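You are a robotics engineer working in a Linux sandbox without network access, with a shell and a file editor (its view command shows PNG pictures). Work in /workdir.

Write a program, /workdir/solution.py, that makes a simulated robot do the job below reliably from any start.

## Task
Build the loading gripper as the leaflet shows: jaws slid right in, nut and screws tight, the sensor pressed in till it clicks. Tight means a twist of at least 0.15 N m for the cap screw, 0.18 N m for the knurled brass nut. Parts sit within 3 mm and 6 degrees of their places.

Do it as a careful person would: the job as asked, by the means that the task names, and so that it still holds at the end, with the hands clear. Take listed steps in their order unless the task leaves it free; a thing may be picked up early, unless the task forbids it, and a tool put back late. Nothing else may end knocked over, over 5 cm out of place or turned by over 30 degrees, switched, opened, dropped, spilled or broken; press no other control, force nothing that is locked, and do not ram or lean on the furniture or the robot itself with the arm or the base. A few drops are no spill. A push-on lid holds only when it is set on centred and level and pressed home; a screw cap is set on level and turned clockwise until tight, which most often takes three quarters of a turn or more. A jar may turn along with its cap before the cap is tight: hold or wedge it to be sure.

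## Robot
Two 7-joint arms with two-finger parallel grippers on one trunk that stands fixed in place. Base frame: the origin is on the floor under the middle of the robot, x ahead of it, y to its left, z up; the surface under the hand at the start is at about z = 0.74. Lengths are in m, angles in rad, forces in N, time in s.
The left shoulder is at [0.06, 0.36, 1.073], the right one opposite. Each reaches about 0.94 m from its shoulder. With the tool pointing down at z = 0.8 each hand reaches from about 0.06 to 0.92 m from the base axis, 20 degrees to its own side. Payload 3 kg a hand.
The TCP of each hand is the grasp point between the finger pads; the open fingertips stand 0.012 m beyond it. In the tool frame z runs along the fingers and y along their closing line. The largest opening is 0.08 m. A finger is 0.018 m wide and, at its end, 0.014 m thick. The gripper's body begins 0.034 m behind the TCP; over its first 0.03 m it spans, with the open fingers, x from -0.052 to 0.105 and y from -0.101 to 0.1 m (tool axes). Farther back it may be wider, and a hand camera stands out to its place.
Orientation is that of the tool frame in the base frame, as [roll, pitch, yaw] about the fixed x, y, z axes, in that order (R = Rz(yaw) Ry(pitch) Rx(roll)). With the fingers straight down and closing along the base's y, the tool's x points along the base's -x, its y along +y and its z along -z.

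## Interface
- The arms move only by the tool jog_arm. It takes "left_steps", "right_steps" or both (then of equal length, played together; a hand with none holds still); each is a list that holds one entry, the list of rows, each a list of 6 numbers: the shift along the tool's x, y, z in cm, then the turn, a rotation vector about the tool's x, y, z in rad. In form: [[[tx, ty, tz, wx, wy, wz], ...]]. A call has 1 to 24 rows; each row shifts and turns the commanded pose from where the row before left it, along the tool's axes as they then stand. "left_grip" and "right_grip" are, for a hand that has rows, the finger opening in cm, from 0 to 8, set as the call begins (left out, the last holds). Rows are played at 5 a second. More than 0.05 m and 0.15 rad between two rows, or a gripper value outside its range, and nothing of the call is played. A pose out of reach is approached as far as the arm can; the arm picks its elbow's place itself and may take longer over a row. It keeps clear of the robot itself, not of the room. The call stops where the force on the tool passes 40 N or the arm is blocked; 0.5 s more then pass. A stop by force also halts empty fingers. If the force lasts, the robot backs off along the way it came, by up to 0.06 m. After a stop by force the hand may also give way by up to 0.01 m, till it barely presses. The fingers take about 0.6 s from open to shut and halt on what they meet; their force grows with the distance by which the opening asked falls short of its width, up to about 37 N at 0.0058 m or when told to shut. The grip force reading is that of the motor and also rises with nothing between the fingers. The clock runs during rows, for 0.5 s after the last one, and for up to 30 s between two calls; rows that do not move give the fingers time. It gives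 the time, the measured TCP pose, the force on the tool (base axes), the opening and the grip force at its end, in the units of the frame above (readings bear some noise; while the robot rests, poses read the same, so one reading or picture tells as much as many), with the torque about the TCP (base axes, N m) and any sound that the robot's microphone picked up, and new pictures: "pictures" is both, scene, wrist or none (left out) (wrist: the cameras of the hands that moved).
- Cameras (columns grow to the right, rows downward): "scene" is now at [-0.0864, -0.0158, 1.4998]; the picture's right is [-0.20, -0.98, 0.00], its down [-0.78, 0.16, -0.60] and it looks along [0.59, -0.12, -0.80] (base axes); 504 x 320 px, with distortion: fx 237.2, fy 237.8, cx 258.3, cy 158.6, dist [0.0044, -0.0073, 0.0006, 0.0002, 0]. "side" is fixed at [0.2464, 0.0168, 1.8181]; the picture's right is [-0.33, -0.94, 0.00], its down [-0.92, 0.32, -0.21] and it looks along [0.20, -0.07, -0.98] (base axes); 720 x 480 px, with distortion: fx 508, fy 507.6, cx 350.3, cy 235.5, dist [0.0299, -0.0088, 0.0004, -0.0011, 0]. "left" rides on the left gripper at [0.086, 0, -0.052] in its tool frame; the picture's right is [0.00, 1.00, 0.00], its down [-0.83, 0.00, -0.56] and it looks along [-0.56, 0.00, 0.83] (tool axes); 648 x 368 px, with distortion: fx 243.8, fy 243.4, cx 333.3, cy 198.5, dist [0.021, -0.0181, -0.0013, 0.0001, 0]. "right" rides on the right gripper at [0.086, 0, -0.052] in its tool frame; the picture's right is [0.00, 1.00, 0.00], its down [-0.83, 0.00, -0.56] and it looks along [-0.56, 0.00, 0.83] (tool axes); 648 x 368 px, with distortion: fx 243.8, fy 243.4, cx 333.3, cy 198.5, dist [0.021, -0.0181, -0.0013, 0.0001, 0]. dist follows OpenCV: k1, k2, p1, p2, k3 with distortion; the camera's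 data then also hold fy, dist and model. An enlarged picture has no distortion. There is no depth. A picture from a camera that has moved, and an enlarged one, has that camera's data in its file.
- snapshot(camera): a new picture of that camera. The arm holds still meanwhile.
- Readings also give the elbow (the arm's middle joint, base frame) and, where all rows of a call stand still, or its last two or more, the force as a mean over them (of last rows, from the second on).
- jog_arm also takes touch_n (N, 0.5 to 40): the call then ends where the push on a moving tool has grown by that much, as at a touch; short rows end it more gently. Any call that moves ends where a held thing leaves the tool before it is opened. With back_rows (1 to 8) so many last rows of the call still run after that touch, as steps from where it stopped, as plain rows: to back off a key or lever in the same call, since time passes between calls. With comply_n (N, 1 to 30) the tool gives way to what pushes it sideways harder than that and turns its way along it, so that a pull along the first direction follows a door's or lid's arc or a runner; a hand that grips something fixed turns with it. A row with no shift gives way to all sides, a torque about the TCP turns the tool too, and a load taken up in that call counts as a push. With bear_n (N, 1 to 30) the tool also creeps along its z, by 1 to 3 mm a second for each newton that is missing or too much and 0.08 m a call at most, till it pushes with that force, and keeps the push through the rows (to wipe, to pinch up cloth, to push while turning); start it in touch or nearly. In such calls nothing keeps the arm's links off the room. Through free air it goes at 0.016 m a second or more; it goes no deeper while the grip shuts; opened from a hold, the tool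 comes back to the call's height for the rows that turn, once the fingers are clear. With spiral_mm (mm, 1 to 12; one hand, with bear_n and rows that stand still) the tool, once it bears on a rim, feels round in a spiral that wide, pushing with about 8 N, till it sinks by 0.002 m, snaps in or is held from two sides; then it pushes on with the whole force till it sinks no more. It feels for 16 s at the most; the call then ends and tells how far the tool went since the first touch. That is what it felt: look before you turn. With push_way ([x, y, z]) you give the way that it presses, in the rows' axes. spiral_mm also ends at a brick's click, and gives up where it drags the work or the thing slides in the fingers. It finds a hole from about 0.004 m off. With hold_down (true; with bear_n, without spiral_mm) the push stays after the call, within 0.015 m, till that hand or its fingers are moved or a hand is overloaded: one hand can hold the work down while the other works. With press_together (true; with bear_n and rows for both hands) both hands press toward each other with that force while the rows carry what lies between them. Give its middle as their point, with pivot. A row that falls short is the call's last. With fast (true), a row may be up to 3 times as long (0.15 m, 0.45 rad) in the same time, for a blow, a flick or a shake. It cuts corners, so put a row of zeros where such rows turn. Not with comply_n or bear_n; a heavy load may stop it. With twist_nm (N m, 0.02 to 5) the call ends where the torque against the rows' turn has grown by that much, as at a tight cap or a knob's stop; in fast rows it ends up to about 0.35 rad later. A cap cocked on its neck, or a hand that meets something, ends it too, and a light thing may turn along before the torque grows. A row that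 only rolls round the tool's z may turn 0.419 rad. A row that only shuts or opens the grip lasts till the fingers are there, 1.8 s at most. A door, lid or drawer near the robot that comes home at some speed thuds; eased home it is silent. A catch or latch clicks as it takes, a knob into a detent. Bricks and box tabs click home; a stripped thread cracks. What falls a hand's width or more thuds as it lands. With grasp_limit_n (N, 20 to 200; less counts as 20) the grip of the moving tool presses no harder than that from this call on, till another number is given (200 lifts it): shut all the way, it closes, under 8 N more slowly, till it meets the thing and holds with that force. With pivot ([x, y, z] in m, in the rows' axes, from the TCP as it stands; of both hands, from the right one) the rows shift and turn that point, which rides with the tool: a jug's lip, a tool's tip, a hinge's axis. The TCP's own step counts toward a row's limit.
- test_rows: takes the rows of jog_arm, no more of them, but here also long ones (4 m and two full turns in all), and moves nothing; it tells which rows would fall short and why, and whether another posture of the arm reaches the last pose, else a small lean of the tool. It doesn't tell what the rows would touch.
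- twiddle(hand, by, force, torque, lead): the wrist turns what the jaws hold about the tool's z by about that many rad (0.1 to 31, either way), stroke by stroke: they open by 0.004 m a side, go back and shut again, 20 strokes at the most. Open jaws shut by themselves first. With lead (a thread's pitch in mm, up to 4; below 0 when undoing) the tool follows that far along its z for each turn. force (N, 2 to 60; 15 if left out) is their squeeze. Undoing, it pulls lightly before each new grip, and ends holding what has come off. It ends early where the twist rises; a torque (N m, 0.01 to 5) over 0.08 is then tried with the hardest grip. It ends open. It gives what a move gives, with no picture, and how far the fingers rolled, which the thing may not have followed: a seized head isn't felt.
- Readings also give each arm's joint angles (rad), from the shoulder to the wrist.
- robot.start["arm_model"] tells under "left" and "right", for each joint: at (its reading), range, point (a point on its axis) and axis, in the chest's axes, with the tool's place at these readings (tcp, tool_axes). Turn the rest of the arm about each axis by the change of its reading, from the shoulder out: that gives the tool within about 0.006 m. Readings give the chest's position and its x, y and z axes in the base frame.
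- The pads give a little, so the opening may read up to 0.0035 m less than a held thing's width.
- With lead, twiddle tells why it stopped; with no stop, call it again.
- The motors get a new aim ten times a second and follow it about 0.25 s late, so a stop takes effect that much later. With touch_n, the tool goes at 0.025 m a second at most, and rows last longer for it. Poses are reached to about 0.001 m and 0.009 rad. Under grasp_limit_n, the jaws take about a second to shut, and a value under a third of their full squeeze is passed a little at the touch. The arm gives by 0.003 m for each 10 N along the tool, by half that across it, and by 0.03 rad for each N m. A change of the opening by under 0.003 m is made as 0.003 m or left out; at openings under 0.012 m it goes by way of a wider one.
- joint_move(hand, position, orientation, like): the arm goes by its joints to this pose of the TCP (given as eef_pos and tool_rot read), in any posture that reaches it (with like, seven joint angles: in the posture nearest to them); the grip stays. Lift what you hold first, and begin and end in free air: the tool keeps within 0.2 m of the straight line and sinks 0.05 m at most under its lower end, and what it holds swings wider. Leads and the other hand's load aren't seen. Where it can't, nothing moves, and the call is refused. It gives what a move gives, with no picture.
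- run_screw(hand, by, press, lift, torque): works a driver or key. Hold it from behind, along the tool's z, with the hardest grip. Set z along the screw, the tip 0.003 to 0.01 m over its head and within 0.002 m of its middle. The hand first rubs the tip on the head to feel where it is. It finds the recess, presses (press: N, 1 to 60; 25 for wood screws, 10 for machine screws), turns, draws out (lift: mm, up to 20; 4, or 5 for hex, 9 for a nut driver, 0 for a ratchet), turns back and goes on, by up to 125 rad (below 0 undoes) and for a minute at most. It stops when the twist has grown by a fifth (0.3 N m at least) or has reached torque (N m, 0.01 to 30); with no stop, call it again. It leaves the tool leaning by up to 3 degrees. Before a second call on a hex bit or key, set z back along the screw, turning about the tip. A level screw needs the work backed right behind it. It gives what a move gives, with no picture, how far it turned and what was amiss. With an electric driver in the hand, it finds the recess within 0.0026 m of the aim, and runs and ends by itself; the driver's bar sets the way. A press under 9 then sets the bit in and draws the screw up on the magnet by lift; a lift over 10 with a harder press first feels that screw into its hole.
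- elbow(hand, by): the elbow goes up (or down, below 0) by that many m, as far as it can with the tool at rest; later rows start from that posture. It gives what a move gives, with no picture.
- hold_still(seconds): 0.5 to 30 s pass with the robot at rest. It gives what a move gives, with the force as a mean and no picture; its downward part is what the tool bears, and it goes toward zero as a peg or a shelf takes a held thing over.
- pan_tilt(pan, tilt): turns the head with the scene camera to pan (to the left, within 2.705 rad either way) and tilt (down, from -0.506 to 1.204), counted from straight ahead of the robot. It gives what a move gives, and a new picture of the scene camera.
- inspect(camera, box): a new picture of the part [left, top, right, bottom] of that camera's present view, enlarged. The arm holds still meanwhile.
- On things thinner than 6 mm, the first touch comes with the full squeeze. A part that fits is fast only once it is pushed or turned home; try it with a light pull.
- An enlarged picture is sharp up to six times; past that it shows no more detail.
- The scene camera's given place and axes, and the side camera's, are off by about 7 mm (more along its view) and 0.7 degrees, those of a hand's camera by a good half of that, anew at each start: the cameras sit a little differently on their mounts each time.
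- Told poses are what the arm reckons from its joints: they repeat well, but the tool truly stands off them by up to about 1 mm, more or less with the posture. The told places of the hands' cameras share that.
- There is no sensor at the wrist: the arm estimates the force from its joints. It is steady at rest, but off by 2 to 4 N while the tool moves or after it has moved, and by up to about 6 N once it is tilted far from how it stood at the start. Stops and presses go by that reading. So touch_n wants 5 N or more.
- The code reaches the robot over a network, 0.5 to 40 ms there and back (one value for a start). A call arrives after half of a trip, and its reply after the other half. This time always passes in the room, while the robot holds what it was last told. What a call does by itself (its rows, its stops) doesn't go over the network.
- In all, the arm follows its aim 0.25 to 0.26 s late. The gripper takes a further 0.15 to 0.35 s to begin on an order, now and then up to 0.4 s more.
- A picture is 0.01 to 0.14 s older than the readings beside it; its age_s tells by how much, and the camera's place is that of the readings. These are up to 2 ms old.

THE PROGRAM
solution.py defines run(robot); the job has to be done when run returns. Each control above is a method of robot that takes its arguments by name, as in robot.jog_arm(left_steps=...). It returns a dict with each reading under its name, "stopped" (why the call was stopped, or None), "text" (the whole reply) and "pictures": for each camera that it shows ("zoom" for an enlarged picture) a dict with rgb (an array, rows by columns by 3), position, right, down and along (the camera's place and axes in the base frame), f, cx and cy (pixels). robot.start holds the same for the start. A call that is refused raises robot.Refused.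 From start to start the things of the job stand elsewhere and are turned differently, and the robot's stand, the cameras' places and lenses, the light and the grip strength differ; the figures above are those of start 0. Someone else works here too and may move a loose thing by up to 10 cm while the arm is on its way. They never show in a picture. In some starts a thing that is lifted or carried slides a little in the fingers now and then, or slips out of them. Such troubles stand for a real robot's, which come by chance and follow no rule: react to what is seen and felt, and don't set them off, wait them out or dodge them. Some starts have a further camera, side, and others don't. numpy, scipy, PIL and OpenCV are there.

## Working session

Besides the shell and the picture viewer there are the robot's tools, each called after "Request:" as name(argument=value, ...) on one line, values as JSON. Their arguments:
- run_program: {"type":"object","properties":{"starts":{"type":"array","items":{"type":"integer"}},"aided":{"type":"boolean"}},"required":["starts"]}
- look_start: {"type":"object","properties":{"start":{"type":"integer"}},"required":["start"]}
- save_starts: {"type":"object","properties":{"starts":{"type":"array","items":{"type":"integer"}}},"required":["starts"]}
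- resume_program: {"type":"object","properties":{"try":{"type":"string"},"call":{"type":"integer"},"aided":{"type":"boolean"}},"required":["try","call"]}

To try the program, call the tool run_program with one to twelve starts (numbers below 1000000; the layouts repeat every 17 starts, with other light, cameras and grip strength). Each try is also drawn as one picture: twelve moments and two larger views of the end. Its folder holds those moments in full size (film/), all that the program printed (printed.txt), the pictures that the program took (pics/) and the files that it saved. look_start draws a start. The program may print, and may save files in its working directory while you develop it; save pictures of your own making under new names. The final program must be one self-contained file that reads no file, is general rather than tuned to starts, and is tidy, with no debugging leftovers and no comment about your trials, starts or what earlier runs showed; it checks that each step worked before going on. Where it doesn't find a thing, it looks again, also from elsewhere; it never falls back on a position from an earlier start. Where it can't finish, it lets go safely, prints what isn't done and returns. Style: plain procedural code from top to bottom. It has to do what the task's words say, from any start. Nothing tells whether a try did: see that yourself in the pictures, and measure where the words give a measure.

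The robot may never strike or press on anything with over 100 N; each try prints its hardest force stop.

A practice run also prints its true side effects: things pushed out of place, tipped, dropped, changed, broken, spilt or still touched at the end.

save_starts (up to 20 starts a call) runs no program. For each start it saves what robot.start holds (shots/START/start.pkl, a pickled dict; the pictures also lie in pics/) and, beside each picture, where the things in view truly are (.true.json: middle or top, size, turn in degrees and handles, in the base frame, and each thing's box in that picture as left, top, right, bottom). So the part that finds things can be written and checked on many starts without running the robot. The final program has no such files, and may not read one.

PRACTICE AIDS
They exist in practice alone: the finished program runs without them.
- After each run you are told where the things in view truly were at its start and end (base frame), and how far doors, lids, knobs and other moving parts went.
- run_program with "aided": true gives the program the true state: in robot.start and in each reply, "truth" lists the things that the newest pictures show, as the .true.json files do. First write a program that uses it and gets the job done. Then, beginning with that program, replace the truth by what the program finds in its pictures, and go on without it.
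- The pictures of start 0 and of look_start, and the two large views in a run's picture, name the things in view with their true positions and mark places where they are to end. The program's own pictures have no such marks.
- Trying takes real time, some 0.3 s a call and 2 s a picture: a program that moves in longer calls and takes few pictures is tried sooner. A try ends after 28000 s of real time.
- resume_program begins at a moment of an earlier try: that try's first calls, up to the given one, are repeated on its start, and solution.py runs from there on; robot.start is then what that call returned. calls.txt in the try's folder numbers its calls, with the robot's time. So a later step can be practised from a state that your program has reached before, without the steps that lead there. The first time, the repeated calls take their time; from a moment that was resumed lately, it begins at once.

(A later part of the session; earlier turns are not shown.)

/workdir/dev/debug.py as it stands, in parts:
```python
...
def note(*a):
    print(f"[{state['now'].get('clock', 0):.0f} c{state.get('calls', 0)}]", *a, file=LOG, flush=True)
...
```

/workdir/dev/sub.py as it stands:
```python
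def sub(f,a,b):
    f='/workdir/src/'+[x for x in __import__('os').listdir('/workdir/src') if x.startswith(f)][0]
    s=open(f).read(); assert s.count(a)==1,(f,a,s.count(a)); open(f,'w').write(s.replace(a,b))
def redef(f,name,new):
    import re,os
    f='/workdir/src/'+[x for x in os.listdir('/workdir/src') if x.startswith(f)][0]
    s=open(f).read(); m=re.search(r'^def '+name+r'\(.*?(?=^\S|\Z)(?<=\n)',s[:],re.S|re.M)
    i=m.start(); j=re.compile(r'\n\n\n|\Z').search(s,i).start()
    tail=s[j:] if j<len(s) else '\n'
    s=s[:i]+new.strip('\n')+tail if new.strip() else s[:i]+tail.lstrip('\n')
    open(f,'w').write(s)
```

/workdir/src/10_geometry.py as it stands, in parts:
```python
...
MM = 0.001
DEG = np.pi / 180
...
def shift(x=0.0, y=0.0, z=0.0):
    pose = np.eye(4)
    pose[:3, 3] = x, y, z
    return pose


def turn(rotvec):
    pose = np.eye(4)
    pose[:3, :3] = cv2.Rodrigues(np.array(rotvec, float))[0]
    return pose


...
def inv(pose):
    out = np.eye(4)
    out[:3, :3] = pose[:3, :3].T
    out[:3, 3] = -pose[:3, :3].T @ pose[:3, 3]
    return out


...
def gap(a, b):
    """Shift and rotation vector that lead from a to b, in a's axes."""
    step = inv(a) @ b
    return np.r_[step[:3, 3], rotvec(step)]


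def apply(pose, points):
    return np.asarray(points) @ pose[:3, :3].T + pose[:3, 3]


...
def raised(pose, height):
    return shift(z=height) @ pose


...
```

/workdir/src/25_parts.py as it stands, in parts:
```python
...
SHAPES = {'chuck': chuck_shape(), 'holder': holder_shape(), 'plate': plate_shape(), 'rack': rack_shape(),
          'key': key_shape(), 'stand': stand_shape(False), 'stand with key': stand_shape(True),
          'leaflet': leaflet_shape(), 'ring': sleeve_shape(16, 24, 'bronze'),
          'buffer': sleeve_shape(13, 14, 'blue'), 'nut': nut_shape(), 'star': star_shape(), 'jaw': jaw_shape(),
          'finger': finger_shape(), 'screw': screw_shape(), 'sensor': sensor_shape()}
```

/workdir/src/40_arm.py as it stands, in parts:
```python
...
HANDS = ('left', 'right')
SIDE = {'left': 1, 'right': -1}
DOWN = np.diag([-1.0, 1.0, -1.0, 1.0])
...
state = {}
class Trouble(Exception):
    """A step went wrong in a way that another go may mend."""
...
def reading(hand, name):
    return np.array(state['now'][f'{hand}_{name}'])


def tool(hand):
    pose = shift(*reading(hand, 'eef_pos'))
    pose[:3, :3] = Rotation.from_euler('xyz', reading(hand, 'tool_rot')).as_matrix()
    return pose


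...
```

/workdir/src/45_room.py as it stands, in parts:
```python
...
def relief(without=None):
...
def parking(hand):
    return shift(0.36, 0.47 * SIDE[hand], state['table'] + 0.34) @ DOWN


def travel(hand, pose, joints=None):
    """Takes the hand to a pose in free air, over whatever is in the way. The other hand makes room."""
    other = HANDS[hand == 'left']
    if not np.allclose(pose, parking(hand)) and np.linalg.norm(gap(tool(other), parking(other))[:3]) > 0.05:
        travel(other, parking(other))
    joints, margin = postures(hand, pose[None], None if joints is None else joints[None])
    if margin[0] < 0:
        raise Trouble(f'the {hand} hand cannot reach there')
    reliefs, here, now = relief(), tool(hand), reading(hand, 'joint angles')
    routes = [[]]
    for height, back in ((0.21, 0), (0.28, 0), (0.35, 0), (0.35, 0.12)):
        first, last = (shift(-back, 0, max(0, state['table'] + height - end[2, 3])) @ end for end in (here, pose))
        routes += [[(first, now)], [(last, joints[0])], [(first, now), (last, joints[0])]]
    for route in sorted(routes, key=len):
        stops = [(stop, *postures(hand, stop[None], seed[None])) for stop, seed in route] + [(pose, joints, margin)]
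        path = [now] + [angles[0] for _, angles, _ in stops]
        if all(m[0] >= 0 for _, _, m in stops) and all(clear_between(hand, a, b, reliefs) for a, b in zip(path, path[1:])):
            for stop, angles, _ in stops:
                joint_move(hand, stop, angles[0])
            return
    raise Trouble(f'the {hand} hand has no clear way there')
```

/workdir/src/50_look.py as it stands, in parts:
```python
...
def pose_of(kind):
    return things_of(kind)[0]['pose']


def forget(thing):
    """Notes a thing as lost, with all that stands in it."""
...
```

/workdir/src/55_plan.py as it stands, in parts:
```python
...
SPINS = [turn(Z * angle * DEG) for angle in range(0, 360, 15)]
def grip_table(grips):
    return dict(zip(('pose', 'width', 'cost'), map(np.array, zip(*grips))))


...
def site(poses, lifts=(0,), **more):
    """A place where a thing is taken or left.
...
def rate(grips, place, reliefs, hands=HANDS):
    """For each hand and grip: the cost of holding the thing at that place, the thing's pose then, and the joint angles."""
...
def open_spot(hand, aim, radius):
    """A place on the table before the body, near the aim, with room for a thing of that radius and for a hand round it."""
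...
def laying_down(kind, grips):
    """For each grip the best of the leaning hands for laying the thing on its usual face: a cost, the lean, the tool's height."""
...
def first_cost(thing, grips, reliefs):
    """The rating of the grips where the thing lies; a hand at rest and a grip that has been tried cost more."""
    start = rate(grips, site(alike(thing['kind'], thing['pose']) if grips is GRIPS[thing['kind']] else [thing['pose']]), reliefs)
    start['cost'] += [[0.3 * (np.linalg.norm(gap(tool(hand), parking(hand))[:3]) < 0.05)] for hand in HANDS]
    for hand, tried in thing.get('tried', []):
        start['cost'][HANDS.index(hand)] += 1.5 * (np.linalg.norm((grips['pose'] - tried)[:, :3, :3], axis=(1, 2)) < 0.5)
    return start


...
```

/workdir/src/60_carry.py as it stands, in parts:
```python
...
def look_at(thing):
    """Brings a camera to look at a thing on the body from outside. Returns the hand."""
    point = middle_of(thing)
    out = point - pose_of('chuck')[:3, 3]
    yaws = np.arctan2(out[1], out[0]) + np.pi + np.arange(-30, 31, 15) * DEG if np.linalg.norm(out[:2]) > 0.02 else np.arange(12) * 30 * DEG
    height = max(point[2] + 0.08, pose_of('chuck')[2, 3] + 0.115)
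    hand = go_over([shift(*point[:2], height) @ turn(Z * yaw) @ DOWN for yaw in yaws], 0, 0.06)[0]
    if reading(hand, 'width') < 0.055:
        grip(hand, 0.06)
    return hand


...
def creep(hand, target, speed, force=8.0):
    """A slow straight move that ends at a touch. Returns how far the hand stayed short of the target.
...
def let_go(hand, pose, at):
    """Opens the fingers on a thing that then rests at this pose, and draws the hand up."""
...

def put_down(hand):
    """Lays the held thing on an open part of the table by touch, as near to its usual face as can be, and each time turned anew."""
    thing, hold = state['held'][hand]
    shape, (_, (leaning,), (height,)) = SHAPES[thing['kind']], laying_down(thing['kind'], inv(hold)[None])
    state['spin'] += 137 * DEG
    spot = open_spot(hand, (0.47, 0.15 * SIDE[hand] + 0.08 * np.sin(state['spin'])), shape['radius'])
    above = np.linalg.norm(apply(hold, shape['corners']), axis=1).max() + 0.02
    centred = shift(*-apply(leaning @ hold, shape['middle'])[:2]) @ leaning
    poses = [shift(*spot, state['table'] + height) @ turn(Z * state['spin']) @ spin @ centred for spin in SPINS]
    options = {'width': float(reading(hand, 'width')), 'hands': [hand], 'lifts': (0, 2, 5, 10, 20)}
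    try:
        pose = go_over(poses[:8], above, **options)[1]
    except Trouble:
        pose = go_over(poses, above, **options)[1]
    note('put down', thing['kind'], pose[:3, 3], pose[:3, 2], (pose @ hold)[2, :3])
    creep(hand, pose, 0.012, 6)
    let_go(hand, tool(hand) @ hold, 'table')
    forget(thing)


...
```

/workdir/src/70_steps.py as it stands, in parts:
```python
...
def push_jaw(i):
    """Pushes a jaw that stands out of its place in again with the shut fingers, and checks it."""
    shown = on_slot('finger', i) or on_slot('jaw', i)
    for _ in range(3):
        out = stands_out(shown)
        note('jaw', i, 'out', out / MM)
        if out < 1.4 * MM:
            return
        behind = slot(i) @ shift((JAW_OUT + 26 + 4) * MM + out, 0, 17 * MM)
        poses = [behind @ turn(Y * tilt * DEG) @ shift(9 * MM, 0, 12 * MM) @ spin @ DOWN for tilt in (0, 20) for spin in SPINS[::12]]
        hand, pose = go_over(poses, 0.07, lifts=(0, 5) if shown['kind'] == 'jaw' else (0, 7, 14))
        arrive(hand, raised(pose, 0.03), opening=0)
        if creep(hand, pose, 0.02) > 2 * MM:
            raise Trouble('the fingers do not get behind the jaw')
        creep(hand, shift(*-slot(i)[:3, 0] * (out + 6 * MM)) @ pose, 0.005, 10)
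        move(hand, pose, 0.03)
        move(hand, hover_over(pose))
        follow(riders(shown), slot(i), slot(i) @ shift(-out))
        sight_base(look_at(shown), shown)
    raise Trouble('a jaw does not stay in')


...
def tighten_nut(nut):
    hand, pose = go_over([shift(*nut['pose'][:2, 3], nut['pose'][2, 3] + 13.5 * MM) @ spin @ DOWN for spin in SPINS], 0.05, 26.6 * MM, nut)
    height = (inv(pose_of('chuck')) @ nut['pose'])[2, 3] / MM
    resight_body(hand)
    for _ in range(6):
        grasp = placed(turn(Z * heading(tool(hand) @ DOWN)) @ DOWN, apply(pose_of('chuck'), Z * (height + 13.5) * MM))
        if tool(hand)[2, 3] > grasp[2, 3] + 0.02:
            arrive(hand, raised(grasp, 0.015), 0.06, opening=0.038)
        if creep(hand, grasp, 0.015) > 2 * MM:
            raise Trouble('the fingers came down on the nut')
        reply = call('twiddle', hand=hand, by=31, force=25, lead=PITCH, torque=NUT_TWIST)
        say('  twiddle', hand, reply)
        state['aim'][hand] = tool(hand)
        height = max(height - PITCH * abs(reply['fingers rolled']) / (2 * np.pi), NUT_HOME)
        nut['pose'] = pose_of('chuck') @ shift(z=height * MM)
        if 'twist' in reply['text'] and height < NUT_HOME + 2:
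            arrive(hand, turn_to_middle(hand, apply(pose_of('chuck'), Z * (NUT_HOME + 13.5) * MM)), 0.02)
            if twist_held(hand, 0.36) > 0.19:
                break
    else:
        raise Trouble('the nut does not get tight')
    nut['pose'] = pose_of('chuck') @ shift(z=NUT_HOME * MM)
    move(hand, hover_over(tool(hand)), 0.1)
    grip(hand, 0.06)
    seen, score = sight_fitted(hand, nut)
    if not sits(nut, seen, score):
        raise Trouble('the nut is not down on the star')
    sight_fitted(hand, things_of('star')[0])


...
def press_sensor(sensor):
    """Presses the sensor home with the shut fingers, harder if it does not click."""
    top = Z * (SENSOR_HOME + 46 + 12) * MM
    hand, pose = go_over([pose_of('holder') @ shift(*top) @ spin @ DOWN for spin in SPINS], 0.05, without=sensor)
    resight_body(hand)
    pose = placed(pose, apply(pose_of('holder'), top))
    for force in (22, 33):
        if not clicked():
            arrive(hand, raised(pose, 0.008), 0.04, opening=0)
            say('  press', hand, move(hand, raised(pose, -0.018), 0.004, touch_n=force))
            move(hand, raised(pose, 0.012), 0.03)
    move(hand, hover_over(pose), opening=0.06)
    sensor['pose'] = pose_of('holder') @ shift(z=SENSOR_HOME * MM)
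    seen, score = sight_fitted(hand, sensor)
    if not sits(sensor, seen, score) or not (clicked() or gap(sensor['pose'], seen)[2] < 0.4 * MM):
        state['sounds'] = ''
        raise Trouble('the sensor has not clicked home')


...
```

```bash
cd /workdir && cp -r src old/src_045 && cat > /tmp/ed.py <<'EOF'
exec(open('dev/sub.py').read())
redef('55','go_over','''
def easiest(poses, width=0.0, without=None, hands=HANDS, **more):
    """The hand, tool pose and joint angles with which one of these poses is reached most easily; or None."""
    rating = rate(grip_table([(np.eye(4), width, 0)]), site(poses, **more), relief(without), hands)
    costs = rating['cost'][:, 0] + [0.5 * is_parked(hand) for hand in HANDS]
    h = costs.argmin()
    return (HANDS[h], rating['pose'][h, 0], rating['joints'][h, 0]) if np.isfinite(costs[h]) else None


def go_over(way, height):
    """Takes the hand to that height over the pose of this way. Returns the hand and the pose."""
    if not way:
        raise Trouble('no hand can get there')
    hand, pose, joints = way
    travel(hand, raised(pose, height), joints)
    return hand, pose
''')
sub('55',"[[0.3 * (np.linalg.norm(gap(tool(hand), parking(hand))[:3]) < 0.05)] for hand in HANDS]","[[0.3 * is_parked(hand)] for hand in HANDS]")
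sub('45',"""def travel(hand, pose, joints=None):""","""def is_parked(hand):
    return np.linalg.norm(gap(tool(hand), parking(hand))[:3]) < 0.05


def travel(hand, pose, joints=None):""")
sub('45',"np.linalg.norm(gap(tool(other), parking(other))[:3]) > 0.05:","not is_parked(other):")
sub('60',"go_over([shift(*point[:2], height) @ turn(Z * yaw) @ DOWN for yaw in yaws], 0, 0.06)[0]","go_over(easiest([shift(*point[:2], height) @ turn(Z * yaw) @ DOWN for yaw in yaws], 0.06), 0)[0]")
sub('70',"go_over(poses, 0.07, lifts=(0, 5) if shown['kind'] == 'jaw' else (0, 7, 14))","go_over(easiest(poses, lifts=(0, 5) if shown['kind'] == 'jaw' else (0, 7, 14)), 0.07)")
sub('70',"    hand, pose = go_over([shift(*nut['pose'][:2, 3], nut['pose'][2, 3] + 13.5 * MM) @ spin @ DOWN for spin in SPINS], 0.05, 26.6 * MM, nut)\n",
"    poses = [shift(*nut['pose'][:2, 3], nut['pose'][2, 3] + 13.5 * MM) @ spin @ DOWN for spin in SPINS]\n    hand = go_over(easiest(poses, 26.6 * MM, nut), 0.05)[0]\n")
sub('70',"go_over([pose_of('holder') @ shift(*top) @ spin @ DOWN for spin in SPINS], 0.05, without=sensor)","go_over(easiest([pose_of('holder') @ shift(*top) @ spin @ DOWN for spin in SPINS], without=sensor), 0.05)")
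redef('60','put_down','''
def put_down(hand):
    """Lays the held thing on an open part of the table by touch, as near to its usual face as can be, and each time turned anew."""
    thing, hold = state['held'][hand]
    shape, (_, (leaning,), (height,)) = SHAPES[thing['kind']], laying_down(thing['kind'], inv(hold)[None])
    state['spin'] += 137 * DEG
    centred = shift(*-apply(leaning @ hold, shape['middle'])[:2]) @ leaning
    way = None
    for aside in (0.15 + 0.08 * np.sin(state['spin']), 0.3, 0):
        spot = shift(*open_spot(hand, (0.47, aside * SIDE[hand]), shape['radius']), state['table'] + height)
        poses = [spot @ turn(Z * state['spin']) @ spin @ centred for spin in SPINS]
        for choice in (poses[:8], poses):
            way = way or easiest(choice, float(reading(hand, 'width')), hands=[hand], lifts=(0, 2, 5, 10, 20))
    pose = go_over(way, np.linalg.norm(apply(hold, shape['corners']), axis=1).max() + 0.02)[1]
    note('put down', thing['kind'], pose[:3, 3], pose[:3, 2], (pose @ hold)[2, :3])
    creep(hand, pose, 0.012, 6)
    let_go(hand, tool(hand) @ hold, 'table')
    forget(thing)
''')
EOF
python3 /tmp/ed.py && grep -n 'go_over\|except\|lean(' src/*.py && cat src/10_geometry.py src/30_fit.py; grep -n -B14 -A4 'DROP\|TROUBLE' runs/045_start26/log.txt | tail -40 | cut -c1-220
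```

```text
src/10_geometry.py:80:def lean(a, b):
src/40_arm.py:24:    except state['robot'].Refused as refusal:
src/40_arm.py:140:    except Refusal:
src/50_look.py:64:        except Trouble as trouble:
src/55_plan.py:288:def go_over(way, height):
src/60_carry.py:172:    hand = go_over(easiest([shift(*point[:2], height) @ turn(Z * yaw) @ DOWN for yaw in yaws], 0.06), 0)[0]
src/60_carry.py:342:    pose = go_over(way, np.linalg.norm(apply(hold, shape['corners']), axis=1).max() + 0.02)[1]
src/60_carry.py:372:        except Trouble as trouble:
src/70_steps.py:67:        hand, pose = go_over(easiest(poses, lifts=(0, 5) if shown['kind'] == 'jaw' else (0, 7, 14)), 0.07)
src/70_steps.py:128:    hand = go_over(easiest(poses, 26.6 * MM, nut), 0.05)[0]
src/70_steps.py:269:    hand, pose = go_over(easiest([pose_of('holder') @ shift(*top) @ spin @ DOWN for spin in SPINS], without=sensor), 0.05)
src/70_steps.py:326:        except Trouble as trouble:
src/70_steps.py:339:    except Trouble as trouble:
import cv2
import numpy as np
from scipy.optimize import least_squares
from scipy.spatial import ConvexHull, cKDTree
from scipy.spatial.transform import Rotation

MM = 0.001
DEG = np.pi / 180
X, Y, Z = np.eye(3)


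# ---------------------------------------------------------------- poses (4 x 4 matrices)

def shift(x=0.0, y=0.0, z=0.0):
    pose = np.eye(4)
    pose[:3, 3] = x, y, z
    return pose


def turn(rotvec):
    pose = np.eye(4)
    pose[:3, :3] = cv2.Rodrigues(np.array(rotvec, float))[0]
    return pose


def nudge(six):
    """Pose made of a shift and a rotation vector."""
    return shift(*six[:3]) @ turn(six[3:])


def inv(pose):
    out = np.eye(4)
    out[:3, :3] = pose[:3, :3].T
    out[:3, 3] = -pose[:3, :3].T @ pose[:3, 3]
    return out


def rotvec(pose):
    return Rotation.from_matrix(pose[:3, :3]).as_rotvec()


def squared(pose):
    """The pose without the rounding errors in its axes."""
    return nudge(np.r_[pose[:3, 3], rotvec(pose)])


def gap(a, b):
    """Shift and rotation vector that lead from a to b, in a's axes."""
    step = inv(a) @ b
    return np.r_[step[:3, 3], rotvec(step)]


def apply(pose, points):
    return np.asarray(points) @ pose[:3, :3].T + pose[:3, 3]


def unit(v):
    return v / (np.linalg.norm(v, axis=-1, keepdims=True) + 1e-12)


def heading(pose):
    return np.arctan2(pose[1, 0], pose[0, 0])


def wrap(angle, period=2 * np.pi):
    return (angle + period / 2) % period - period / 2


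def placed(pose, point):
    """The same orientation at another place."""
    out = pose.copy()
    out[:3, 3] = point
    return out


def raised(pose, height):
    return shift(z=height) @ pose


def lean(a, b):
    """The angle between the z axes of two poses."""
    return np.arccos(np.clip(a[:3, 2] @ b[:3, 2], -1, 1))


def levelled(pose, like):
    """The pose at the height and with the lean of the other."""
    return squared(placed(turn(Z * heading(pose @ inv(like))) @ like, [*pose[:2, 3], like[2, 3]]))


# ---------------------------------------------------------------- fitting a shape to a picture

def project(view, points):
    local = apply(inv(view['camera']), points)
    return local[..., :2] / np.maximum(local[..., 2:], 1e-3) * view['f'] + view['centre']


def sight(view, pixels, height):
    """Where the rays through these pixels meet the level plane at this height."""
    pixels = np.asarray(pixels, float)
    rays = np.concatenate([(pixels - view['centre']) / view['f'], np.ones(pixels.shape[:-1] + (1,))], -1)
    rays = rays @ view['camera'][:3, :3].T
    eye = view['camera'][:3, 3]
    return eye + rays * (height - eye[2]) / np.minimum(rays[..., 2:], -1e-3)


def hidden(points, eye, shape, grow):
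    """Which points the shape, grown by that much, hides from the eye (all in the shape's axes)."""
    out = np.zeros(len(points), bool)
    rays = eye - points
    aside = np.linalg.norm(np.cross(shape['middle'] - points, unit(rays)), axis=1)
    near = np.flatnonzero(aside < shape['radius'] + abs(grow))
    for solid in shape['solids'] if len(near) else ():
        normals, offsets = solid['planes'][:, :3], solid['planes'][:, 3] - grow
        outside = points[near] @ normals.T + offsets
        slope = rays[near] @ normals.T
        cross = -outside / np.where(np.abs(slope) < 1e-12, 1e-12, slope)
        enter = np.where(slope < 0, cross, 0).max(1)
        leave = np.where(slope >= 0, cross, 1).min(1)
        out[near[np.maximum(enter, 0) < np.minimum(leave, 1)]] = True
    return out


def seen_edges(view, shape, pose, others=(), thin=None):
    """Points and tangents, in the shape's axes, of the edges and outlines that this view shows."""
    eye = apply(inv(pose), view['camera'][:3, 3])
    edges = [shape['edges']]
    centre, axis, radius, taper = np.split(shape['rounds'], [3, 6, 7], axis=1)
    height = np.sum((eye - centre) * axis, axis=1, keepdims=True)
    facing = eye - centre - height * axis
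    cosine = (radius - taper * height) / (np.linalg.norm(facing, axis=1, keepdims=True) + 1e-9)
    for side in (-1, 1):
        out = cosine * unit(facing) + side * np.sqrt(np.maximum(1 - cosine ** 2, 0)) * np.cross(axis, unit(facing))
        edges.append(np.c_[centre + radius * out, unit(axis - taper * out)][np.abs(cosine[:, 0]) < 0.97])
    edges = np.vstack(edges)
    edges = edges[::max(1, len(edges) // (2 * thin))] if thin else edges
    world = apply(pose, edges[:, :3])
    pixels = project(view, world)
    keep = (pixels > 4).all(1) & (pixels < np.array(view['rgb'].shape[1::-1]) - 5).all(1)
    keep &= np.abs(np.sum(unit(eye - edges[:, :3]) * edges[:, 3:], axis=1)) < 0.97
    keep[keep] = ~hidden(edges[keep, :3], eye, shape, -0.12 * MM)
    for other, at in others:
        back = inv(at)
        keep[keep] = ~hidden(apply(back, world[keep]), apply(back, view['camera'][:3, 3]), other, 0.4 * MM)
    return edges[keep, :3], edges[keep, 3:]


def find_edges(view, pose, points, tangents, reach):
    """For each edge point its pixel, its normal, and the offsets and strengths of the picture's edges near it."""
    pixels = project(view, apply(pose, points))
    along = unit(project(view, apply(pose, points + 1e-4 * tangents)) - pixels)
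    normals = along[:, ::-1] * [1, -1]
    steps = np.arange(-int(reach) - 2, int(reach) + 3)
    profile = 0
    for side in (-1.5, 0, 1.5):
        at = ((pixels + side * along)[:, None] + steps[:, None] * normals[:, None]).astype(np.float32)
        profile = profile + cv2.remap(view['smooth'], at, None, cv2.INTER_LINEAR, borderMode=cv2.BORDER_REPLICATE) / 3
    slope = np.linalg.norm(profile[:, 2:] - profile[:, :-2], axis=2) / 2
    left, middle, right = slope[:, :-2], slope[:, 1:-1], slope[:, 2:]
    peaks = np.where((middle > left) & (middle >= right) & (middle > view['noise']), middle, 0)
    offsets = steps[2:-2] + 0.5 * (left - right) / np.minimum(left - 2 * middle + right, -1e-6)
    best = np.argsort(-peaks, axis=1)[:, :4]
    return pixels, normals, np.take_along_axis(offsets, best, 1), np.take_along_axis(peaks, best, 1) / view['noise']


def choose_edges(misses, strengths, spread):
    """Picks a picture edge for each point: its miss in pixels and a weight."""
    weights = np.minimum(strengths / 4, 1) * (1 + 0.15 * np.log(np.maximum(strengths, 1)))
    weights = weights * np.exp(-0.5 * np.minimum((misses / spread) ** 2, 60))
    pick = weights.argmax(1)[:, None]
    return np.take_along_axis(misses, pick, 1)[:, 0], np.take_along_axis(weights, pick, 1)[:, 0]


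def fit_pose(view, shape, pose, sigmas, others=(), reach=3 * MM, axes=None):
    """Moves the pose till the shape's edges lie on the picture's.

    sigmas say how far it may shift and turn along the given axes (its own if left out).
    Returns the pose and the share of the shape's edges that were found."""
    axes = squared(pose if axes is None else axes)
    held, change, sigmas = squared(inv(axes) @ pose), np.zeros(6), np.array(sigmas, float)
    scale = view['f'] / np.linalg.norm(view['camera'][:3, 3] - apply(pose, shape['middle']))
    width, share = max(reach * scale, 3.0), 0.0
    while True:
        points, tangents = seen_edges(view, shape, pose, others)
        if len(points) < 12:
            return pose, 0.0
        pixels, normals, offsets, strengths = find_edges(view, pose, points, tangents, width)
        last = width <= 3.0
        for spread in (1.3, 1.0, 1.0) if last else np.geomspace(width / 1.5, max(width / 4, 1.3), 4):
            now = np.sum((project(view, apply(pose, points)) - pixels) * normals, axis=1)
            misses, weights = choose_edges(offsets - now[:, None], strengths, spread)
            slopes = np.array([np.sum((project(view, apply(axes @ nudge(change + d) @ held, points)) - pixels) * normals,
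                                      axis=1) - now for d in np.eye(6) * 1e-5]).T / 1e-5 * sigmas
            trust = weights / (4 * spread ** 2)
            change += sigmas * np.linalg.solve(slopes.T @ (slopes * trust[:, None]) + np.eye(6),
                                               slopes.T @ (misses * trust) - change / sigmas)
            pose = axes @ nudge(change) @ held
            share = np.mean((np.abs(misses) < 1.5) & (weights > 0.1))
        if last:
            return pose, share
        width = max(width / 2.2, 3.0)


def make_view(picture):
    camera = np.eye(4)
    camera[:3] = np.c_[picture['right'], picture['down'], picture['along'], picture['position']]
    smooth = cv2.GaussianBlur(np.float32(255 * (picture['rgb'] / 255) ** 0.8), (0, 0), 0.8)
    grain = np.median(np.linalg.norm(smooth[:, 2:] - smooth[:, :-2], axis=2)) / 2
    return {'rgb': picture['rgb'], 'smooth': smooth, 'noise': max(1.0, 1.6 * grain),
            'camera': squared(camera), 'f': picture['f'], 'centre': np.array([picture['cx'], picture['cy']])}
25-[63 c48] found jaw [ 0.503 -0.045  0.757] -40 0.8
26-[63 c48] found screw [ 0.486 -0.24   0.746] -57 0.81
27-[63 c48] found screw [ 0.46  -0.164  0.746] 66 0.77
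28-[63 c48] found screw [ 0.394 -0.235  0.746] 15 0.71
29-[63 c48] CHECKPOINT finding the parts
30-[63 c48] plan ring left to fitted 2.82 [0.399 0.025 0.752] tilts [15, 15] grip [-1.812  0.    23.761]
31-[97 c52]   sight ring [ 0.125  0.064  0.024 -0.904 -0.665 -0.   ] 0.96
32-[99 c53]   arrive 0 [ 0.043 -0.195 -0.163 -2.18  -2.616  0.362]
33-[100 c55]   sight ring [-0.172  0.349  0.238 -1.269  0.594  0.   ] 0.92
34-[101 c56]   arrive 0 [ 0.265  0.062 -0.041 -2.296 -2.012  0.335]
35-[102 c57]   creep [ 0.308 -0.744 -0.245 -2.296 -4.012  0.332] [ 1.8 -0.2 -2.8] 
36-[104 c58]   creep [ 0.167 -0.521  0.338 -2.296 -2.012  0.335] [ 1.9  0.1 -1.4] 
37-[105 c59]   grip 30.9 32.0 [ 1.7 -0.3 -1.5]
38-[107 c60] STOP jog_arm stopped in row 7 (left hand): the held thing left the tool; the commanded pose is now the measured one
39:[108 c61] DROP hold_still [397.8  24.5 844.7] 59 lean 14.9 F [ 1.5 -1.9  0.5] T [0.02 0.12 0.  ] w 0.0 25.1 []
40:[108 c61] TROUBLE the ring slipped out of the left hand
41-[114 c66] closer ring [0.407 0.021 0.752] [('table', False, 0.74, 0.93)]
42-[114 c66] found ring [0.407 0.021 0.752] 1 0.93
43-[114 c66] plan ring left to fitted 2.82 [0.407 0.021 0.752] tilts [15, 15] grip [-1.812  0.    23.761]
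44-[122 c71]   sight ring [ 0.171 -0.263  0.035 -0.903 -2.161 -0.   ] 0.96
--
97-[219 c149]   creep [ 0.054 -0.281 -0.108 -4.988  0.87   3.477] [ 0.5  0.5 -3. ] 
98-[221 c150]   creep [ 1.353 -0.57  -0.106 -4.985  2.87   3.489] [-2.5  1.7 -1.8] 
99-[225 c155]   body [-0.049  0.015  0.027 -0.    -0.     0.623] 0.97
100-[225 c156]   fitted jaw [-0.383  0.672 -0.348  3.442 -1.504  1.178] 0.93
101-[225 c156] CHECKPOINT jaw1
102-[225 c156] jaw 1 out -0.3823376199392631
103-[225 c156] clearing jaw left 1.94 1.96 [ 0.503 -0.045  0.757] 0.02 20 3789
104-[238 c160]   sight jaw [-0.309  0.953  0.32   7.605  0.165 -7.964] 0.85
105-[239 c161]   arrive 0 [ 0.547  0.031 -0.302 -2.643  4.047  4.993]
106-[240 c163]   sight jaw [ 0.421 -0.289 -0.365 -1.315 -5.587 -0.149] 0.9
107-[241 c164]   arrive 0 [ 0.096 -0.52  -0.084 -1.324 -1.531  4.656]
108-[243 c165]   creep [ 0.067 -0.57  -0.798 -1.329 -3.531  4.647] [ 1.9  1.4 -1.7] 
109-[244 c166]   creep [-0.081 -0.377 -0.53  -1.324 -1.531  4.656] [ 1.5  2.1 -1.5] 
110-[245 c167]   grip 17.7 31.6 [ 1.   2.1 -1.3]
111:[251 c169] DROP joint_move [496.3 137.7 861.8] 88 lean 20.2 F [ 4.7  0.7 -0.9] T [-0.05  0.45 -0.1 ] w 0.0 24.7 ['heard: thud', 'stopped (left hand): the held thing left the tool; the commanded pose is now the measur
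112-[253 c170] put down jaw [0.451 0.231 0.755] [-0.233 -0.25  -0.94 ] [-0.004 -0.003  1.   ]
113-[260 c172]   creep [ 0.107 -0.034  0.329 -3.01   3.937  1.585] [ 1.9 -0.8 -0.6] 
```

```bash
cd /workdir && cat src/35_find.py
```

```text
# ---------------------------------------------------------------- finding things in a picture

# Hue (degrees) and strength of each colour, counted from the table's wood, and its lightness.
COLOURS = {'table': (0, 360, 0, 0.07, -1.0, 9), 'red': (-18, 60, 0.25, 9, -9, 9), 'orange': (-55, -25, 0.38, 9, -9, 9),
           'bronze': (-140, -30, 0.14, 9, -9, 9), 'brass': (-140, -62, 0.12, 9, -9, 9), 'wood': (-55, 30, 0.06, 0.35, -9, 9),
           'green': (165, 205, 0.3, 9, -9, 9), 'blue': (105, 145, 0.62, 9, -9, 9), 'slate': (105, 140, 0.34, 0.62, -9, 9),
           'steel': (100, 140, 0.13, 0.38, -0.9, 9), 'paper': (95, 145, 0.12, 0.36, -0.1, 9), 'black': (0, 360, 0, 0.45, -9, -0.75)}
WARMTHS = np.arange(0.24, 0.8, 0.02)
# For each kind of thing: how many there are, the colour that gives it away, and the turn that leaves it the same.
KINDS = {'chuck': (1, 'slate', 120), 'rack': (1, 'wood', 360), 'stand with key': (1, 'orange', 180), 'key': (0, 'orange', 360),
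         'finger': (3, 'red', 360), 'buffer': (1, 'blue', 0), 'sensor': (1, 'green', 0), 'ring': (1, 'bronze', 0),
         'nut': (1, 'bronze', 0), 'star': (1, 'steel', 120), 'stand': (0, 'steel', 90), 'jaw': (3, 'steel', 360),
         'screw': (3, 'black', 0)}
# The faces on which each kind can lie, as directions in its own axes; the usual one comes first.
FACES = {'chuck': [-Z], 'rack': [-Z], 'stand with key': [-Z], 'stand': [-Z], 'key': [(0, 1, -0.061), Y, Z],
         'finger': [-Z, Y, -Y, -X, (0.7, 0, 0.71)], 'buffer': [-Z, X], 'ring': [-Z, X], 'nut': [-Z, X], 'star': [-Z, Z],
         'jaw': [-Z, (0, 1, 0.18), (0, -1, 0.18), X, (-0.15, 0, 1)],
         'sensor': [(1, 0, 0.077), (1, 0, -0.183), Z], 'screw': [(1, 0, -0.166), Z]}


def resting(kind, face):
    """The thing's pose when it lies on that face with its middle over the origin."""
    face, shape = unit(np.array(face, float)), SHAPES[kind]
    axis = np.cross(face, -Z)
    pose = turn((unit(axis) if axis.any() else X) * np.arccos(-face[2]))
    middle = apply(pose, shape['middle'])
    return shift(-middle[0], -middle[1], -apply(pose, shape['corners'])[:, 2].min()) @ pose


def colour_masks(view):
    """Which pixels have each of the colours, taking the warmest broad tone in the picture for the table's."""
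    if 'masks' not in view:
        logs = np.log(cv2.GaussianBlur(np.float32(view['rgb']), (0, 0), 0.9) + 6)
        tones = np.dstack([logs[..., 0] - logs[..., 1], logs[..., 2] - logs[..., 1], logs[..., 1]])
        bare = tones[~silhouette(view, solids_of(state['things'])) & (tones[..., 2] > 3.8)][::7]
        warmth = bare[:, 0] - bare[:, 1]
        counts = np.array([np.sum(np.abs(warmth - w) < 0.04) for w in WARMTHS])
        broad = (counts > 0.012 * logs[..., 0].size) & (counts >= np.maximum(np.roll(counts, 1), np.roll(counts, -1)))
        if broad.any():
            state['wood'][view['hand']] = np.median(bare[np.abs(warmth - WARMTHS[broad][-1]) < 0.06], 0)
        red, blue, light = np.float32(tones - state['wood'].get(view['hand'], [0.17, -0.26, 4.8])).transpose(2, 0, 1)
        strength, hue = cv2.cartToPolar(red.copy(), blue.copy(), angleInDegrees=True)
        view['masks'] = {name: ((hue - h0) % 360 <= h1 - h0) & (s0 <= strength) & (strength < s1) & (l0 < light) & (light < l1)
                         for name, (h0, h1, s0, s1, l0, l1) in COLOURS.items()}
        for metal in ('bronze', 'brass', 'steel'):
            view['masks'][metal] |= view['rgb'][..., 1] > 245  # glare
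    return view['masks']


def solids_of(things):
    return [(SHAPES[thing['kind']], thing['pose']) for thing in things]


def scale_at(view, point):
    """Pixels to a metre."""
    return view['f'] / np.linalg.norm(view['camera'][:3, 3] - point)


def look_up(image, pixels, outside=0):
    u, v = np.moveaxis(np.rint(pixels).astype(int), -1, 0)
    inside = (u >= 0) & (v >= 0) & (u < image.shape[1]) & (v < image.shape[0])
    return np.where(inside, image[np.where(inside, v, 0), np.where(inside, u, 0)], outside)


def silhouette(view, things, grow=0.0):
    mask = np.zeros(view['rgb'].shape[:2], np.uint8)
    for shape, pose in things:
        for solid in shape['solids']:
            outline = cv2.convexHull(np.int32(np.clip(project(view, apply(pose, solid['points'])), -9000, 9000)))
            cv2.fillConvexPoly(mask, outline, 1)
            cv2.polylines(mask, [outline], True, 1, 1 + int(2 * grow * scale_at(view, pose[:3, 3])))
    return mask > 0


def colour_share(view, shape, pose, also=(), moves=np.zeros((1, 3))):
    """The share of the shape that has its right colours, for each of these shifts."""
    masks, total = colour_masks(view), 0
    for colour, points in shape['filling'].items():
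        pixels = project(view, apply(pose, points) + moves[:, None])
        total = total + np.any([look_up(masks[name], pixels) for name in (colour, *also)], axis=0).sum(1)
    return total / sum(len(points) for points in shape['filling'].values())


def edge_share(view, shape, pose, others=(), slack=0.25 * MM):
    """How well the picture's edges lie on the shape's, from 0 to 1."""
    points, tangents = seen_edges(view, shape, pose, others)
    if len(points) < 12:
        return 0.0
    spread = max(0.9, slack * scale_at(view, pose[:3, 3]))
    offsets, strengths = find_edges(view, pose, points, tangents, 2 * spread + 1)[2:]
    return np.mean((np.minimum(strengths / 3, 1) * np.exp(-0.5 * (offsets / spread) ** 2)).max(1))


def shown_share(view, shape, pose, others=()):
    """The share of the shape that is in the picture and not behind or inside the others."""
    points = apply(pose, np.vstack(list(shape['filling'].values())))
    pixels = project(view, points)
    shown = (pixels > 3).all(1) & (pixels < np.array(view['rgb'].shape[1::-1]) - 4).all(1)
    for other, at in others:
        shown[shown] = ~hidden(apply(inv(at), points[shown]), apply(inv(at), view['camera'][:3, 3]), other, 0.5 * MM)
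    return shown.mean()


def likeness(view, shape, pose, others=()):
    """How well the shape at that pose accounts for the picture, from 0 to 1."""
    masks, shown = colour_masks(view), shown_share(view, shape, pose, others)
    rim = silhouette(view, [(shape, pose)], 4 * MM) & ~silhouette(view, [(shape, pose), *others], 2 * MM)
    spill = np.sum(masks[next(iter(shape['filling']))] & rim) / max(rim.sum(), 1)
    colours = min(1, colour_share(view, shape, pose)[0] / 0.7 / max(shown, 0.5))
    return edge_share(view, shape, pose, others) * np.sqrt(colours) * np.clip(1.15 - spill, 0, 1) * min(1, 0.1 + shown)


def evidence(view, shape, pose, others):
    """By how many patches of the picture the shape's edges are borne out, less those that belie them."""
    points, tangents = seen_edges(view, shape, pose, others)
    if len(points) < 12:
        return 0.0
    size = max(3.0, 1.5 * MM * scale_at(view, pose[:3, 3]))
    pixels, _, offsets, strengths = find_edges(view, pose, points, tangents, size)
    found = (np.minimum(strengths / 3, 1) * np.exp(-0.5 * (3 * offsets / size) ** 2)).max(1)
    patches = np.unique(pixels // size, axis=0, return_inverse=True)[1].ravel()
    return np.sum(np.bincount(patches, found - 0.5) / np.bincount(patches))


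def novelty(view, shape, pose, others):
    """Falls from 1 to 0 as the shape's edges come to lie on those of the other things, such as the rim of a hole."""
    known = np.vstack([project(view, apply(at, seen_edges(view, other, at)[0])) for other, at in others])
    own = project(view, apply(pose, seen_edges(view, shape, pose, others)[0]))
    apart = cKDTree(known).query(own)[0] > 1.2 * MM * scale_at(view, pose[:3, 3])
    return min(1, apart.sum() / max(0.75 * len(own), 1))


def overlap(a, b):
    """The share of thing a that lies inside thing b."""
    points = apply(inv(b['pose']) @ a['pose'], np.vstack(list(SHAPES[a['kind']]['filling'].values())))
    return np.mean(np.any([(points @ solid['planes'][:, :3].T + solid['planes'][:, 3]).max(1) < 1 * MM
                           for solid in SHAPES[b['kind']]['solids']], axis=0))


def middle_of(thing):
    return apply(thing['pose'], SHAPES[thing['kind']]['middle'])


def edge_maps(view, blur):
    """The strength of the picture's edges across each of eight directions, spread by that many pixels."""
    blur = int(round(blur))
    if ('edges', blur) not in view:
        dx, dy = (cv2.Sobel(view['smooth'], cv2.CV_32F, *order) / 8 for order in ((1, 0), (0, 1)))
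        xx, xy, yy = (dx * dx).sum(2), (dx * dy).sum(2), (dy * dy).sum(2)
        strength = np.clip(np.sqrt(xx + yy) / view['noise'] / 6 - 0.2, 0, 1)
        double = np.arctan2(2 * xy, xx - yy)
        maps = [strength * np.maximum(np.cos(double - k * np.pi / 4), 0) ** 2 for k in range(8)]
        view['edges', blur] = np.stack([cv2.blur(cv2.dilate(np.float32(m), np.ones((blur, blur))), (3, 3)) for m in maps])
    return view['edges', blur]


def scan(view, shape, pose, reach, plane=(X, Y), others=(), coloured=True):
    """Slides the shape in a plane, up to reach (m), over the picture's edges. Returns the best score and pose."""
    step = max(1.5 * MM if coloured else 0.7 * MM, reach / 14)
    line = np.arange(-int(reach / step), int(reach / step) + 1) * step
    moves = np.stack(np.meshgrid(line, line), -1).reshape(-1, 2) @ np.array(plane)
    colours = colour_share(view, shape, pose, moves=moves) if coloured else np.zeros(len(moves))
    moves, colours = moves[colours >= 0.5 * colours.max()], colours[colours >= 0.5 * colours.max()]
    points, tangents = seen_edges(view, shape, pose, others, thin=100)
    if len(points) < 12:
        return 0.0, pose
    along = project(view, apply(pose, points + 1e-4 * tangents)) - project(view, apply(pose, points))
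    ways = np.rint(np.arctan2(-along[:, 0], along[:, 1]) * 8 / np.pi).astype(int) % 8
    maps = edge_maps(view, max(step * scale_at(view, apply(pose, shape['middle'])), 2))
    pixels = np.rint(project(view, apply(pose, points) + moves[:, None])).astype(int)
    u, v = np.moveaxis(np.clip(pixels, 0, [maps.shape[2] - 1, maps.shape[1] - 1]), -1, 0)
    scores = maps[ways, v, u].mean(1) + 0.4 * colours
    return scores.max(), shift(*moves[scores.argmax()]) @ pose


def best_of(tried, count):
    """The poses of the best few of these (score, pose) pairs that differ from each other."""
    picked, top = [], max(score for score, _ in tried)
    for score, pose in sorted(tried, key=lambda pair: -pair[0]):
        if len(picked) < count and score >= 0.8 * top and all(np.linalg.norm(gap(pose, p) * [100, 100, 100, 1, 1, 1]) > 0.4 for p in picked):
            picked.append(pose)
    return picked


def unspun(kind, pose, like):
    """The pose of a round thing, turned about its axis to be nearest the other."""
    twist = inv(pose) @ like
    return pose if KINDS.get(kind, (0, 0, 1))[2] else pose @ turn(Z * np.arctan2(twist[1, 0] - twist[0, 1], twist[0, 0] + twist[1, 1]))


def settle(view, shape, pose, others=(), reach=3 * MM, propped=False):
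    """Fits a thing that lies on a level face, or one that rests on its lowest corner and is propped up by another."""
    corners = apply(pose, shape['corners'])
    pivot = corners[corners[:, 2].argmin()] if propped else apply(pose, shape['middle'])
    tipping = [1.5 * MM, 0.15, 0.15] if propped else [0.4 * MM, 0.003, 0.003]
    return fit_pose(view, shape, pose, [8 * MM, 8 * MM, *tipping, 0.3], others, reach, shift(*pivot))[0]


def any_faces(kind):
    """Directions that between them come near whatever side of a thing may point down."""
    period = KINDS[kind][2]
    return [(np.sin(tilt) * np.cos(spin), np.sin(tilt) * np.sin(spin), np.cos(tilt)) for tilt in np.arange(7.5, 180, 15) * DEG
            for spin in (np.arange(0, period, 18 / np.sin(tilt)) * DEG if period else [0])]


def placings(view, kind, pixel, face, floor):
    """Scores and rough poses of the thing lying on that face round that pixel, one for each way that it may be turned."""
    shape, rest = SHAPES[kind], resting(kind, face)
    point = sight(view, pixel, floor + apply(rest, shape['filling'].get(KINDS[kind][1], shape['corners']))[:, 2].mean())
    period = KINDS[kind][2] if abs(rest[2, 2]) > 0.999 else 360
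    return [scan(view, shape, shift(*point[:2], floor) @ turn(Z * yaw * DEG) @ rest, 0.8 * shape['radius'])
            for yaw in np.arange(0, max(period, 1), min(15, 0.4 / shape['radius']))]


def match(view, kind, pixel, faces, others, floor, propped=False):
    """The likeness and pose of the thing that best explains the picture round that pixel, with one of these faces to the floor."""
    shape = SHAPES[kind]
    tried = [placings(view, kind, pixel, face, floor) for face in faces]
    starts = best_of(sum(tried, []), 24) if propped else [pose for ways in tried for pose in best_of(ways, 4)]
    poses = [settle(view, shape, settle(view, shape, pose, others, 4 * MM, propped), others, 2 * MM, propped) for pose in starts]
    scores = [likeness(view, shape, pose, others) for pose in poses]
    # A face with few edges fits almost anything, so of the likely poses the one that explains the most wins.
    return max((pair for pair in zip(scores, poses) if pair[0] >= 0.75 * max(scores)),
               key=lambda pair: evidence(view, shape, pair[1], others))


def spots(view, colour, radius, known):
    """Middles of the patches of that colour that lie on the table and aren't known things, the thickest first."""
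    masks = colour_masks(view)
    ground = masks['table'] | masks['wood']
    scale = scale_at(view, sight(view, np.array(ground.shape[::-1]) / 2, state['table']))
    broad = cv2.distanceTransform(np.uint8(~ground), cv2.DIST_L2, 3) > (radius + 25 * MM) * scale
    clear = cv2.distanceTransform(np.uint8(~broad), cv2.DIST_L2, 3) > (radius + 27 * MM) * scale
    mask = np.uint8(masks[colour] & clear & ~silhouette(view, known, 3 * MM))
    depth = cv2.distanceTransform(cv2.morphologyEx(mask, cv2.MORPH_CLOSE, np.ones((3, 3))), cv2.DIST_L2, 3)
    ring = np.c_[np.cos(np.arange(24) * np.pi / 12), np.sin(np.arange(24) * np.pi / 12)]
    for _ in range(40):
        thickness, pixel = cv2.minMaxLoc(depth)[1::2]
        scale = scale_at(view, sight(view, pixel, state['table']))
        if thickness < max(1.4, 0.07 * radius * scale):
            return
        around = np.concatenate([pixel + ring * (radius + more) * scale for more in (6 * MM, 14 * MM)])
        if look_up(ground, around, 0.4).mean() > 0.3 and not silhouette(view, known, 2 * MM)[pixel[::-1]]:
            yield np.array(pixel, float)
        cv2.circle(depth, pixel, int(max(0.9 * radius * scale, 2 * thickness)), 0, -1)


def search(view, kinds, known, any_face=False, least=0.45):
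    """The things of these kinds that the picture shows, apart from the known ones."""
    found, known = [], list(known)
    for colour in dict.fromkeys(KINDS[kind][1] for kind in KINDS if kind in kinds):
        rivals = [kind for kind in KINDS if kind in kinds + missing() and KINDS[kind][1] == colour]
        for pixel in spots(view, colour, max(SHAPES[kind]['radius'] for kind in rivals), known):
            tries = [(*match(view, kind, pixel, FACES[kind][:None if any_face else 1], known, state['table']), kind) for kind in rivals]
            score, pose, kind = max(tries, key=lambda one: one[0])
            if score > least:
                found.append({'kind': kind, 'pose': pose, 'score': score, 'at': 'table'})
                known.append((SHAPES[kind], pose))
    return found


def rack_seats(kind, rack):
    """The poses of a screw or the sensor standing in the rack."""
    holes, depth = {'screw': (SCREW_HOLES, 17), 'sensor': ((SENSOR_HOLE,), 20)}[kind]
    return [rack @ shift(x * MM, 0, (RACK_TOP - depth) * MM) for x in holes]


def search_rack(view, kind, rack, known):
    """The screws, or the sensor, that stand in the rack."""
    found, shape = [], SHAPES[kind]
    for seat in rack_seats(kind, rack):
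        pose = fit_pose(view, shape, seat, [0.5 * MM] * 3 + [0.01, 0.01, 0.001], known, 1.5 * MM)[0]
        masks, top = colour_masks(view), project(view, apply(pose, shape['corners'][shape['corners'][:, 2] > 0.02]))
        top = (4 * top + top.mean(0)) / 5
        score = edge_share(view, shape, pose, known) * (1 - look_up(masks['wood'] | masks['table'], top, 1).mean()) ** 0.5
        if score > 0.4:
            found.append({'kind': kind, 'pose': pose, 'score': score + 0.15, 'at': 'rack'})
    return found


def search_stand(view, stand, known):
    """The key as it would best fit the picture if it stood in its stand."""
    shape, seat = SHAPES['key'], placed(state['key at first'], apply(stand, Z * KEY_SEAT * MM))
    starts = best_of([scan(view, shape, seat @ turn(Z * yaw * DEG), 5 * MM, others=known) for yaw in range(-90, 90, 5)], 4)
    poses = [fit_pose(view, shape, start, [1 * MM] * 3 + [0.02, 0.02, 0.1], known, 2 * MM)[0] for start in starts]
    score, pose = max(((likeness(view, shape, pose, known), pose) for pose in poses), key=lambda pair: pair[0])
    return {'kind': 'key', 'pose': pose, 'score': score + 0.1, 'at': 'stand'}


def search_holes(view, kind, known):
    if kind == 'key':
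        return [search_stand(view, stand['pose'], known) for stand in things_of('stand')]
    return [find for rack in things_of('rack') if kind in ('screw', 'sensor') for find in search_rack(view, kind, rack['pose'], known)]


def patches(view, kind, near, known):
    """Middles of the thickest patches of the kind's colour round this place, whatever they lie on."""
    colour, radius = KINDS[kind][1], SHAPES[kind]['radius']
    rivals = [({'solids': [solid for solid in shape['solids'] if solid['colour'] == colour]}, pose) for shape, pose in known]
    mask = np.uint8(colour_masks(view)[colour] & ~silhouette(view, rivals, 2 * MM))
    depth = cv2.distanceTransform(cv2.morphologyEx(mask, cv2.MORPH_CLOSE, np.ones((3, 3))), cv2.DIST_L2, 3)
    pixels = np.stack(np.meshgrid(*map(np.arange, mask.shape[::-1])), -1)
    depth[np.linalg.norm(sight(view, pixels, state['table'] + 0.02)[..., :2] - near[:2], axis=2) > 0.08 + radius] = 0
    for _ in range(4):
        thickness, pixel = cv2.minMaxLoc(depth)[1::2]
        if thickness >= 1.4:
            yield np.array(pixel, float)
        cv2.circle(depth, pixel, int(1.2 * radius * scale_at(view, sight(view, pixel, state['table']))), 0, -1)


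def find_holder(views, chuck):
    """The pose of the sensor's socket, which stands on the plate beside the body."""
    def score(pose):
        return sum(edge_share(view, SHAPES[kind], pose, [(SHAPES['chuck'], chuck)], 2.5 * MM)
                   + colour_share(view, SHAPES[kind], pose, ('slate', 'black', 'steel'))[0]
                   for view in views for kind in ('holder', 'plate'))
    foot = shift(*chuck[:2, 3], chuck[2, 3] - CHUCK_FLOOR)
    return max((foot @ turn(Z * yaw * DEG) @ shift(HOLDER_OUT) for yaw in range(0, 360, 2)), key=score)


def find_leaflet(views, chuck):
    """The pose of the leaflet, which stands somewhere behind the body."""
    across = np.linspace(-0.2, 0.2, 9)
    card = np.array([(0.5 * z, y, z) for y in across for z in (0.005, 0.02, 0.1)])
    beside = np.array([(-0.012, y, 0) for y in across] + [(0.5 * z, y, z) for y in (-0.223, 0.223) for z in (0.005, 0.04, 0.08)])
    best = (0, None)
    places = np.stack(np.meshgrid(np.arange(0.09, 0.4, 0.008), np.arange(-0.3, 0.3, 0.012), [0]), -1).reshape(-1, 1, 3)
    places = places + [chuck[0, 3], chuck[1, 3], state['table']]
    for yaw in np.arange(-30, 31, 3) * DEG:
        score = 0
        for view in views:
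            on, off = (project(view, apply(turn(Z * yaw), points) + places) for points in (card, beside))
            masks = colour_masks(view)
            score = score + (look_up(masks['paper'], on).mean(1) - look_up(masks['table'], on).mean(1)
                             + look_up(masks['table'], off).mean(1) - look_up(masks['paper'], off).mean(1)) \
                * np.minimum(1, 3 * look_up(masks['paper'], on).mean(1))
        best = max(best, (score.max(), shift(*places[score.argmax(), 0]) @ turn(Z * yaw)), key=lambda pair: pair[0])
    return best[1]
```

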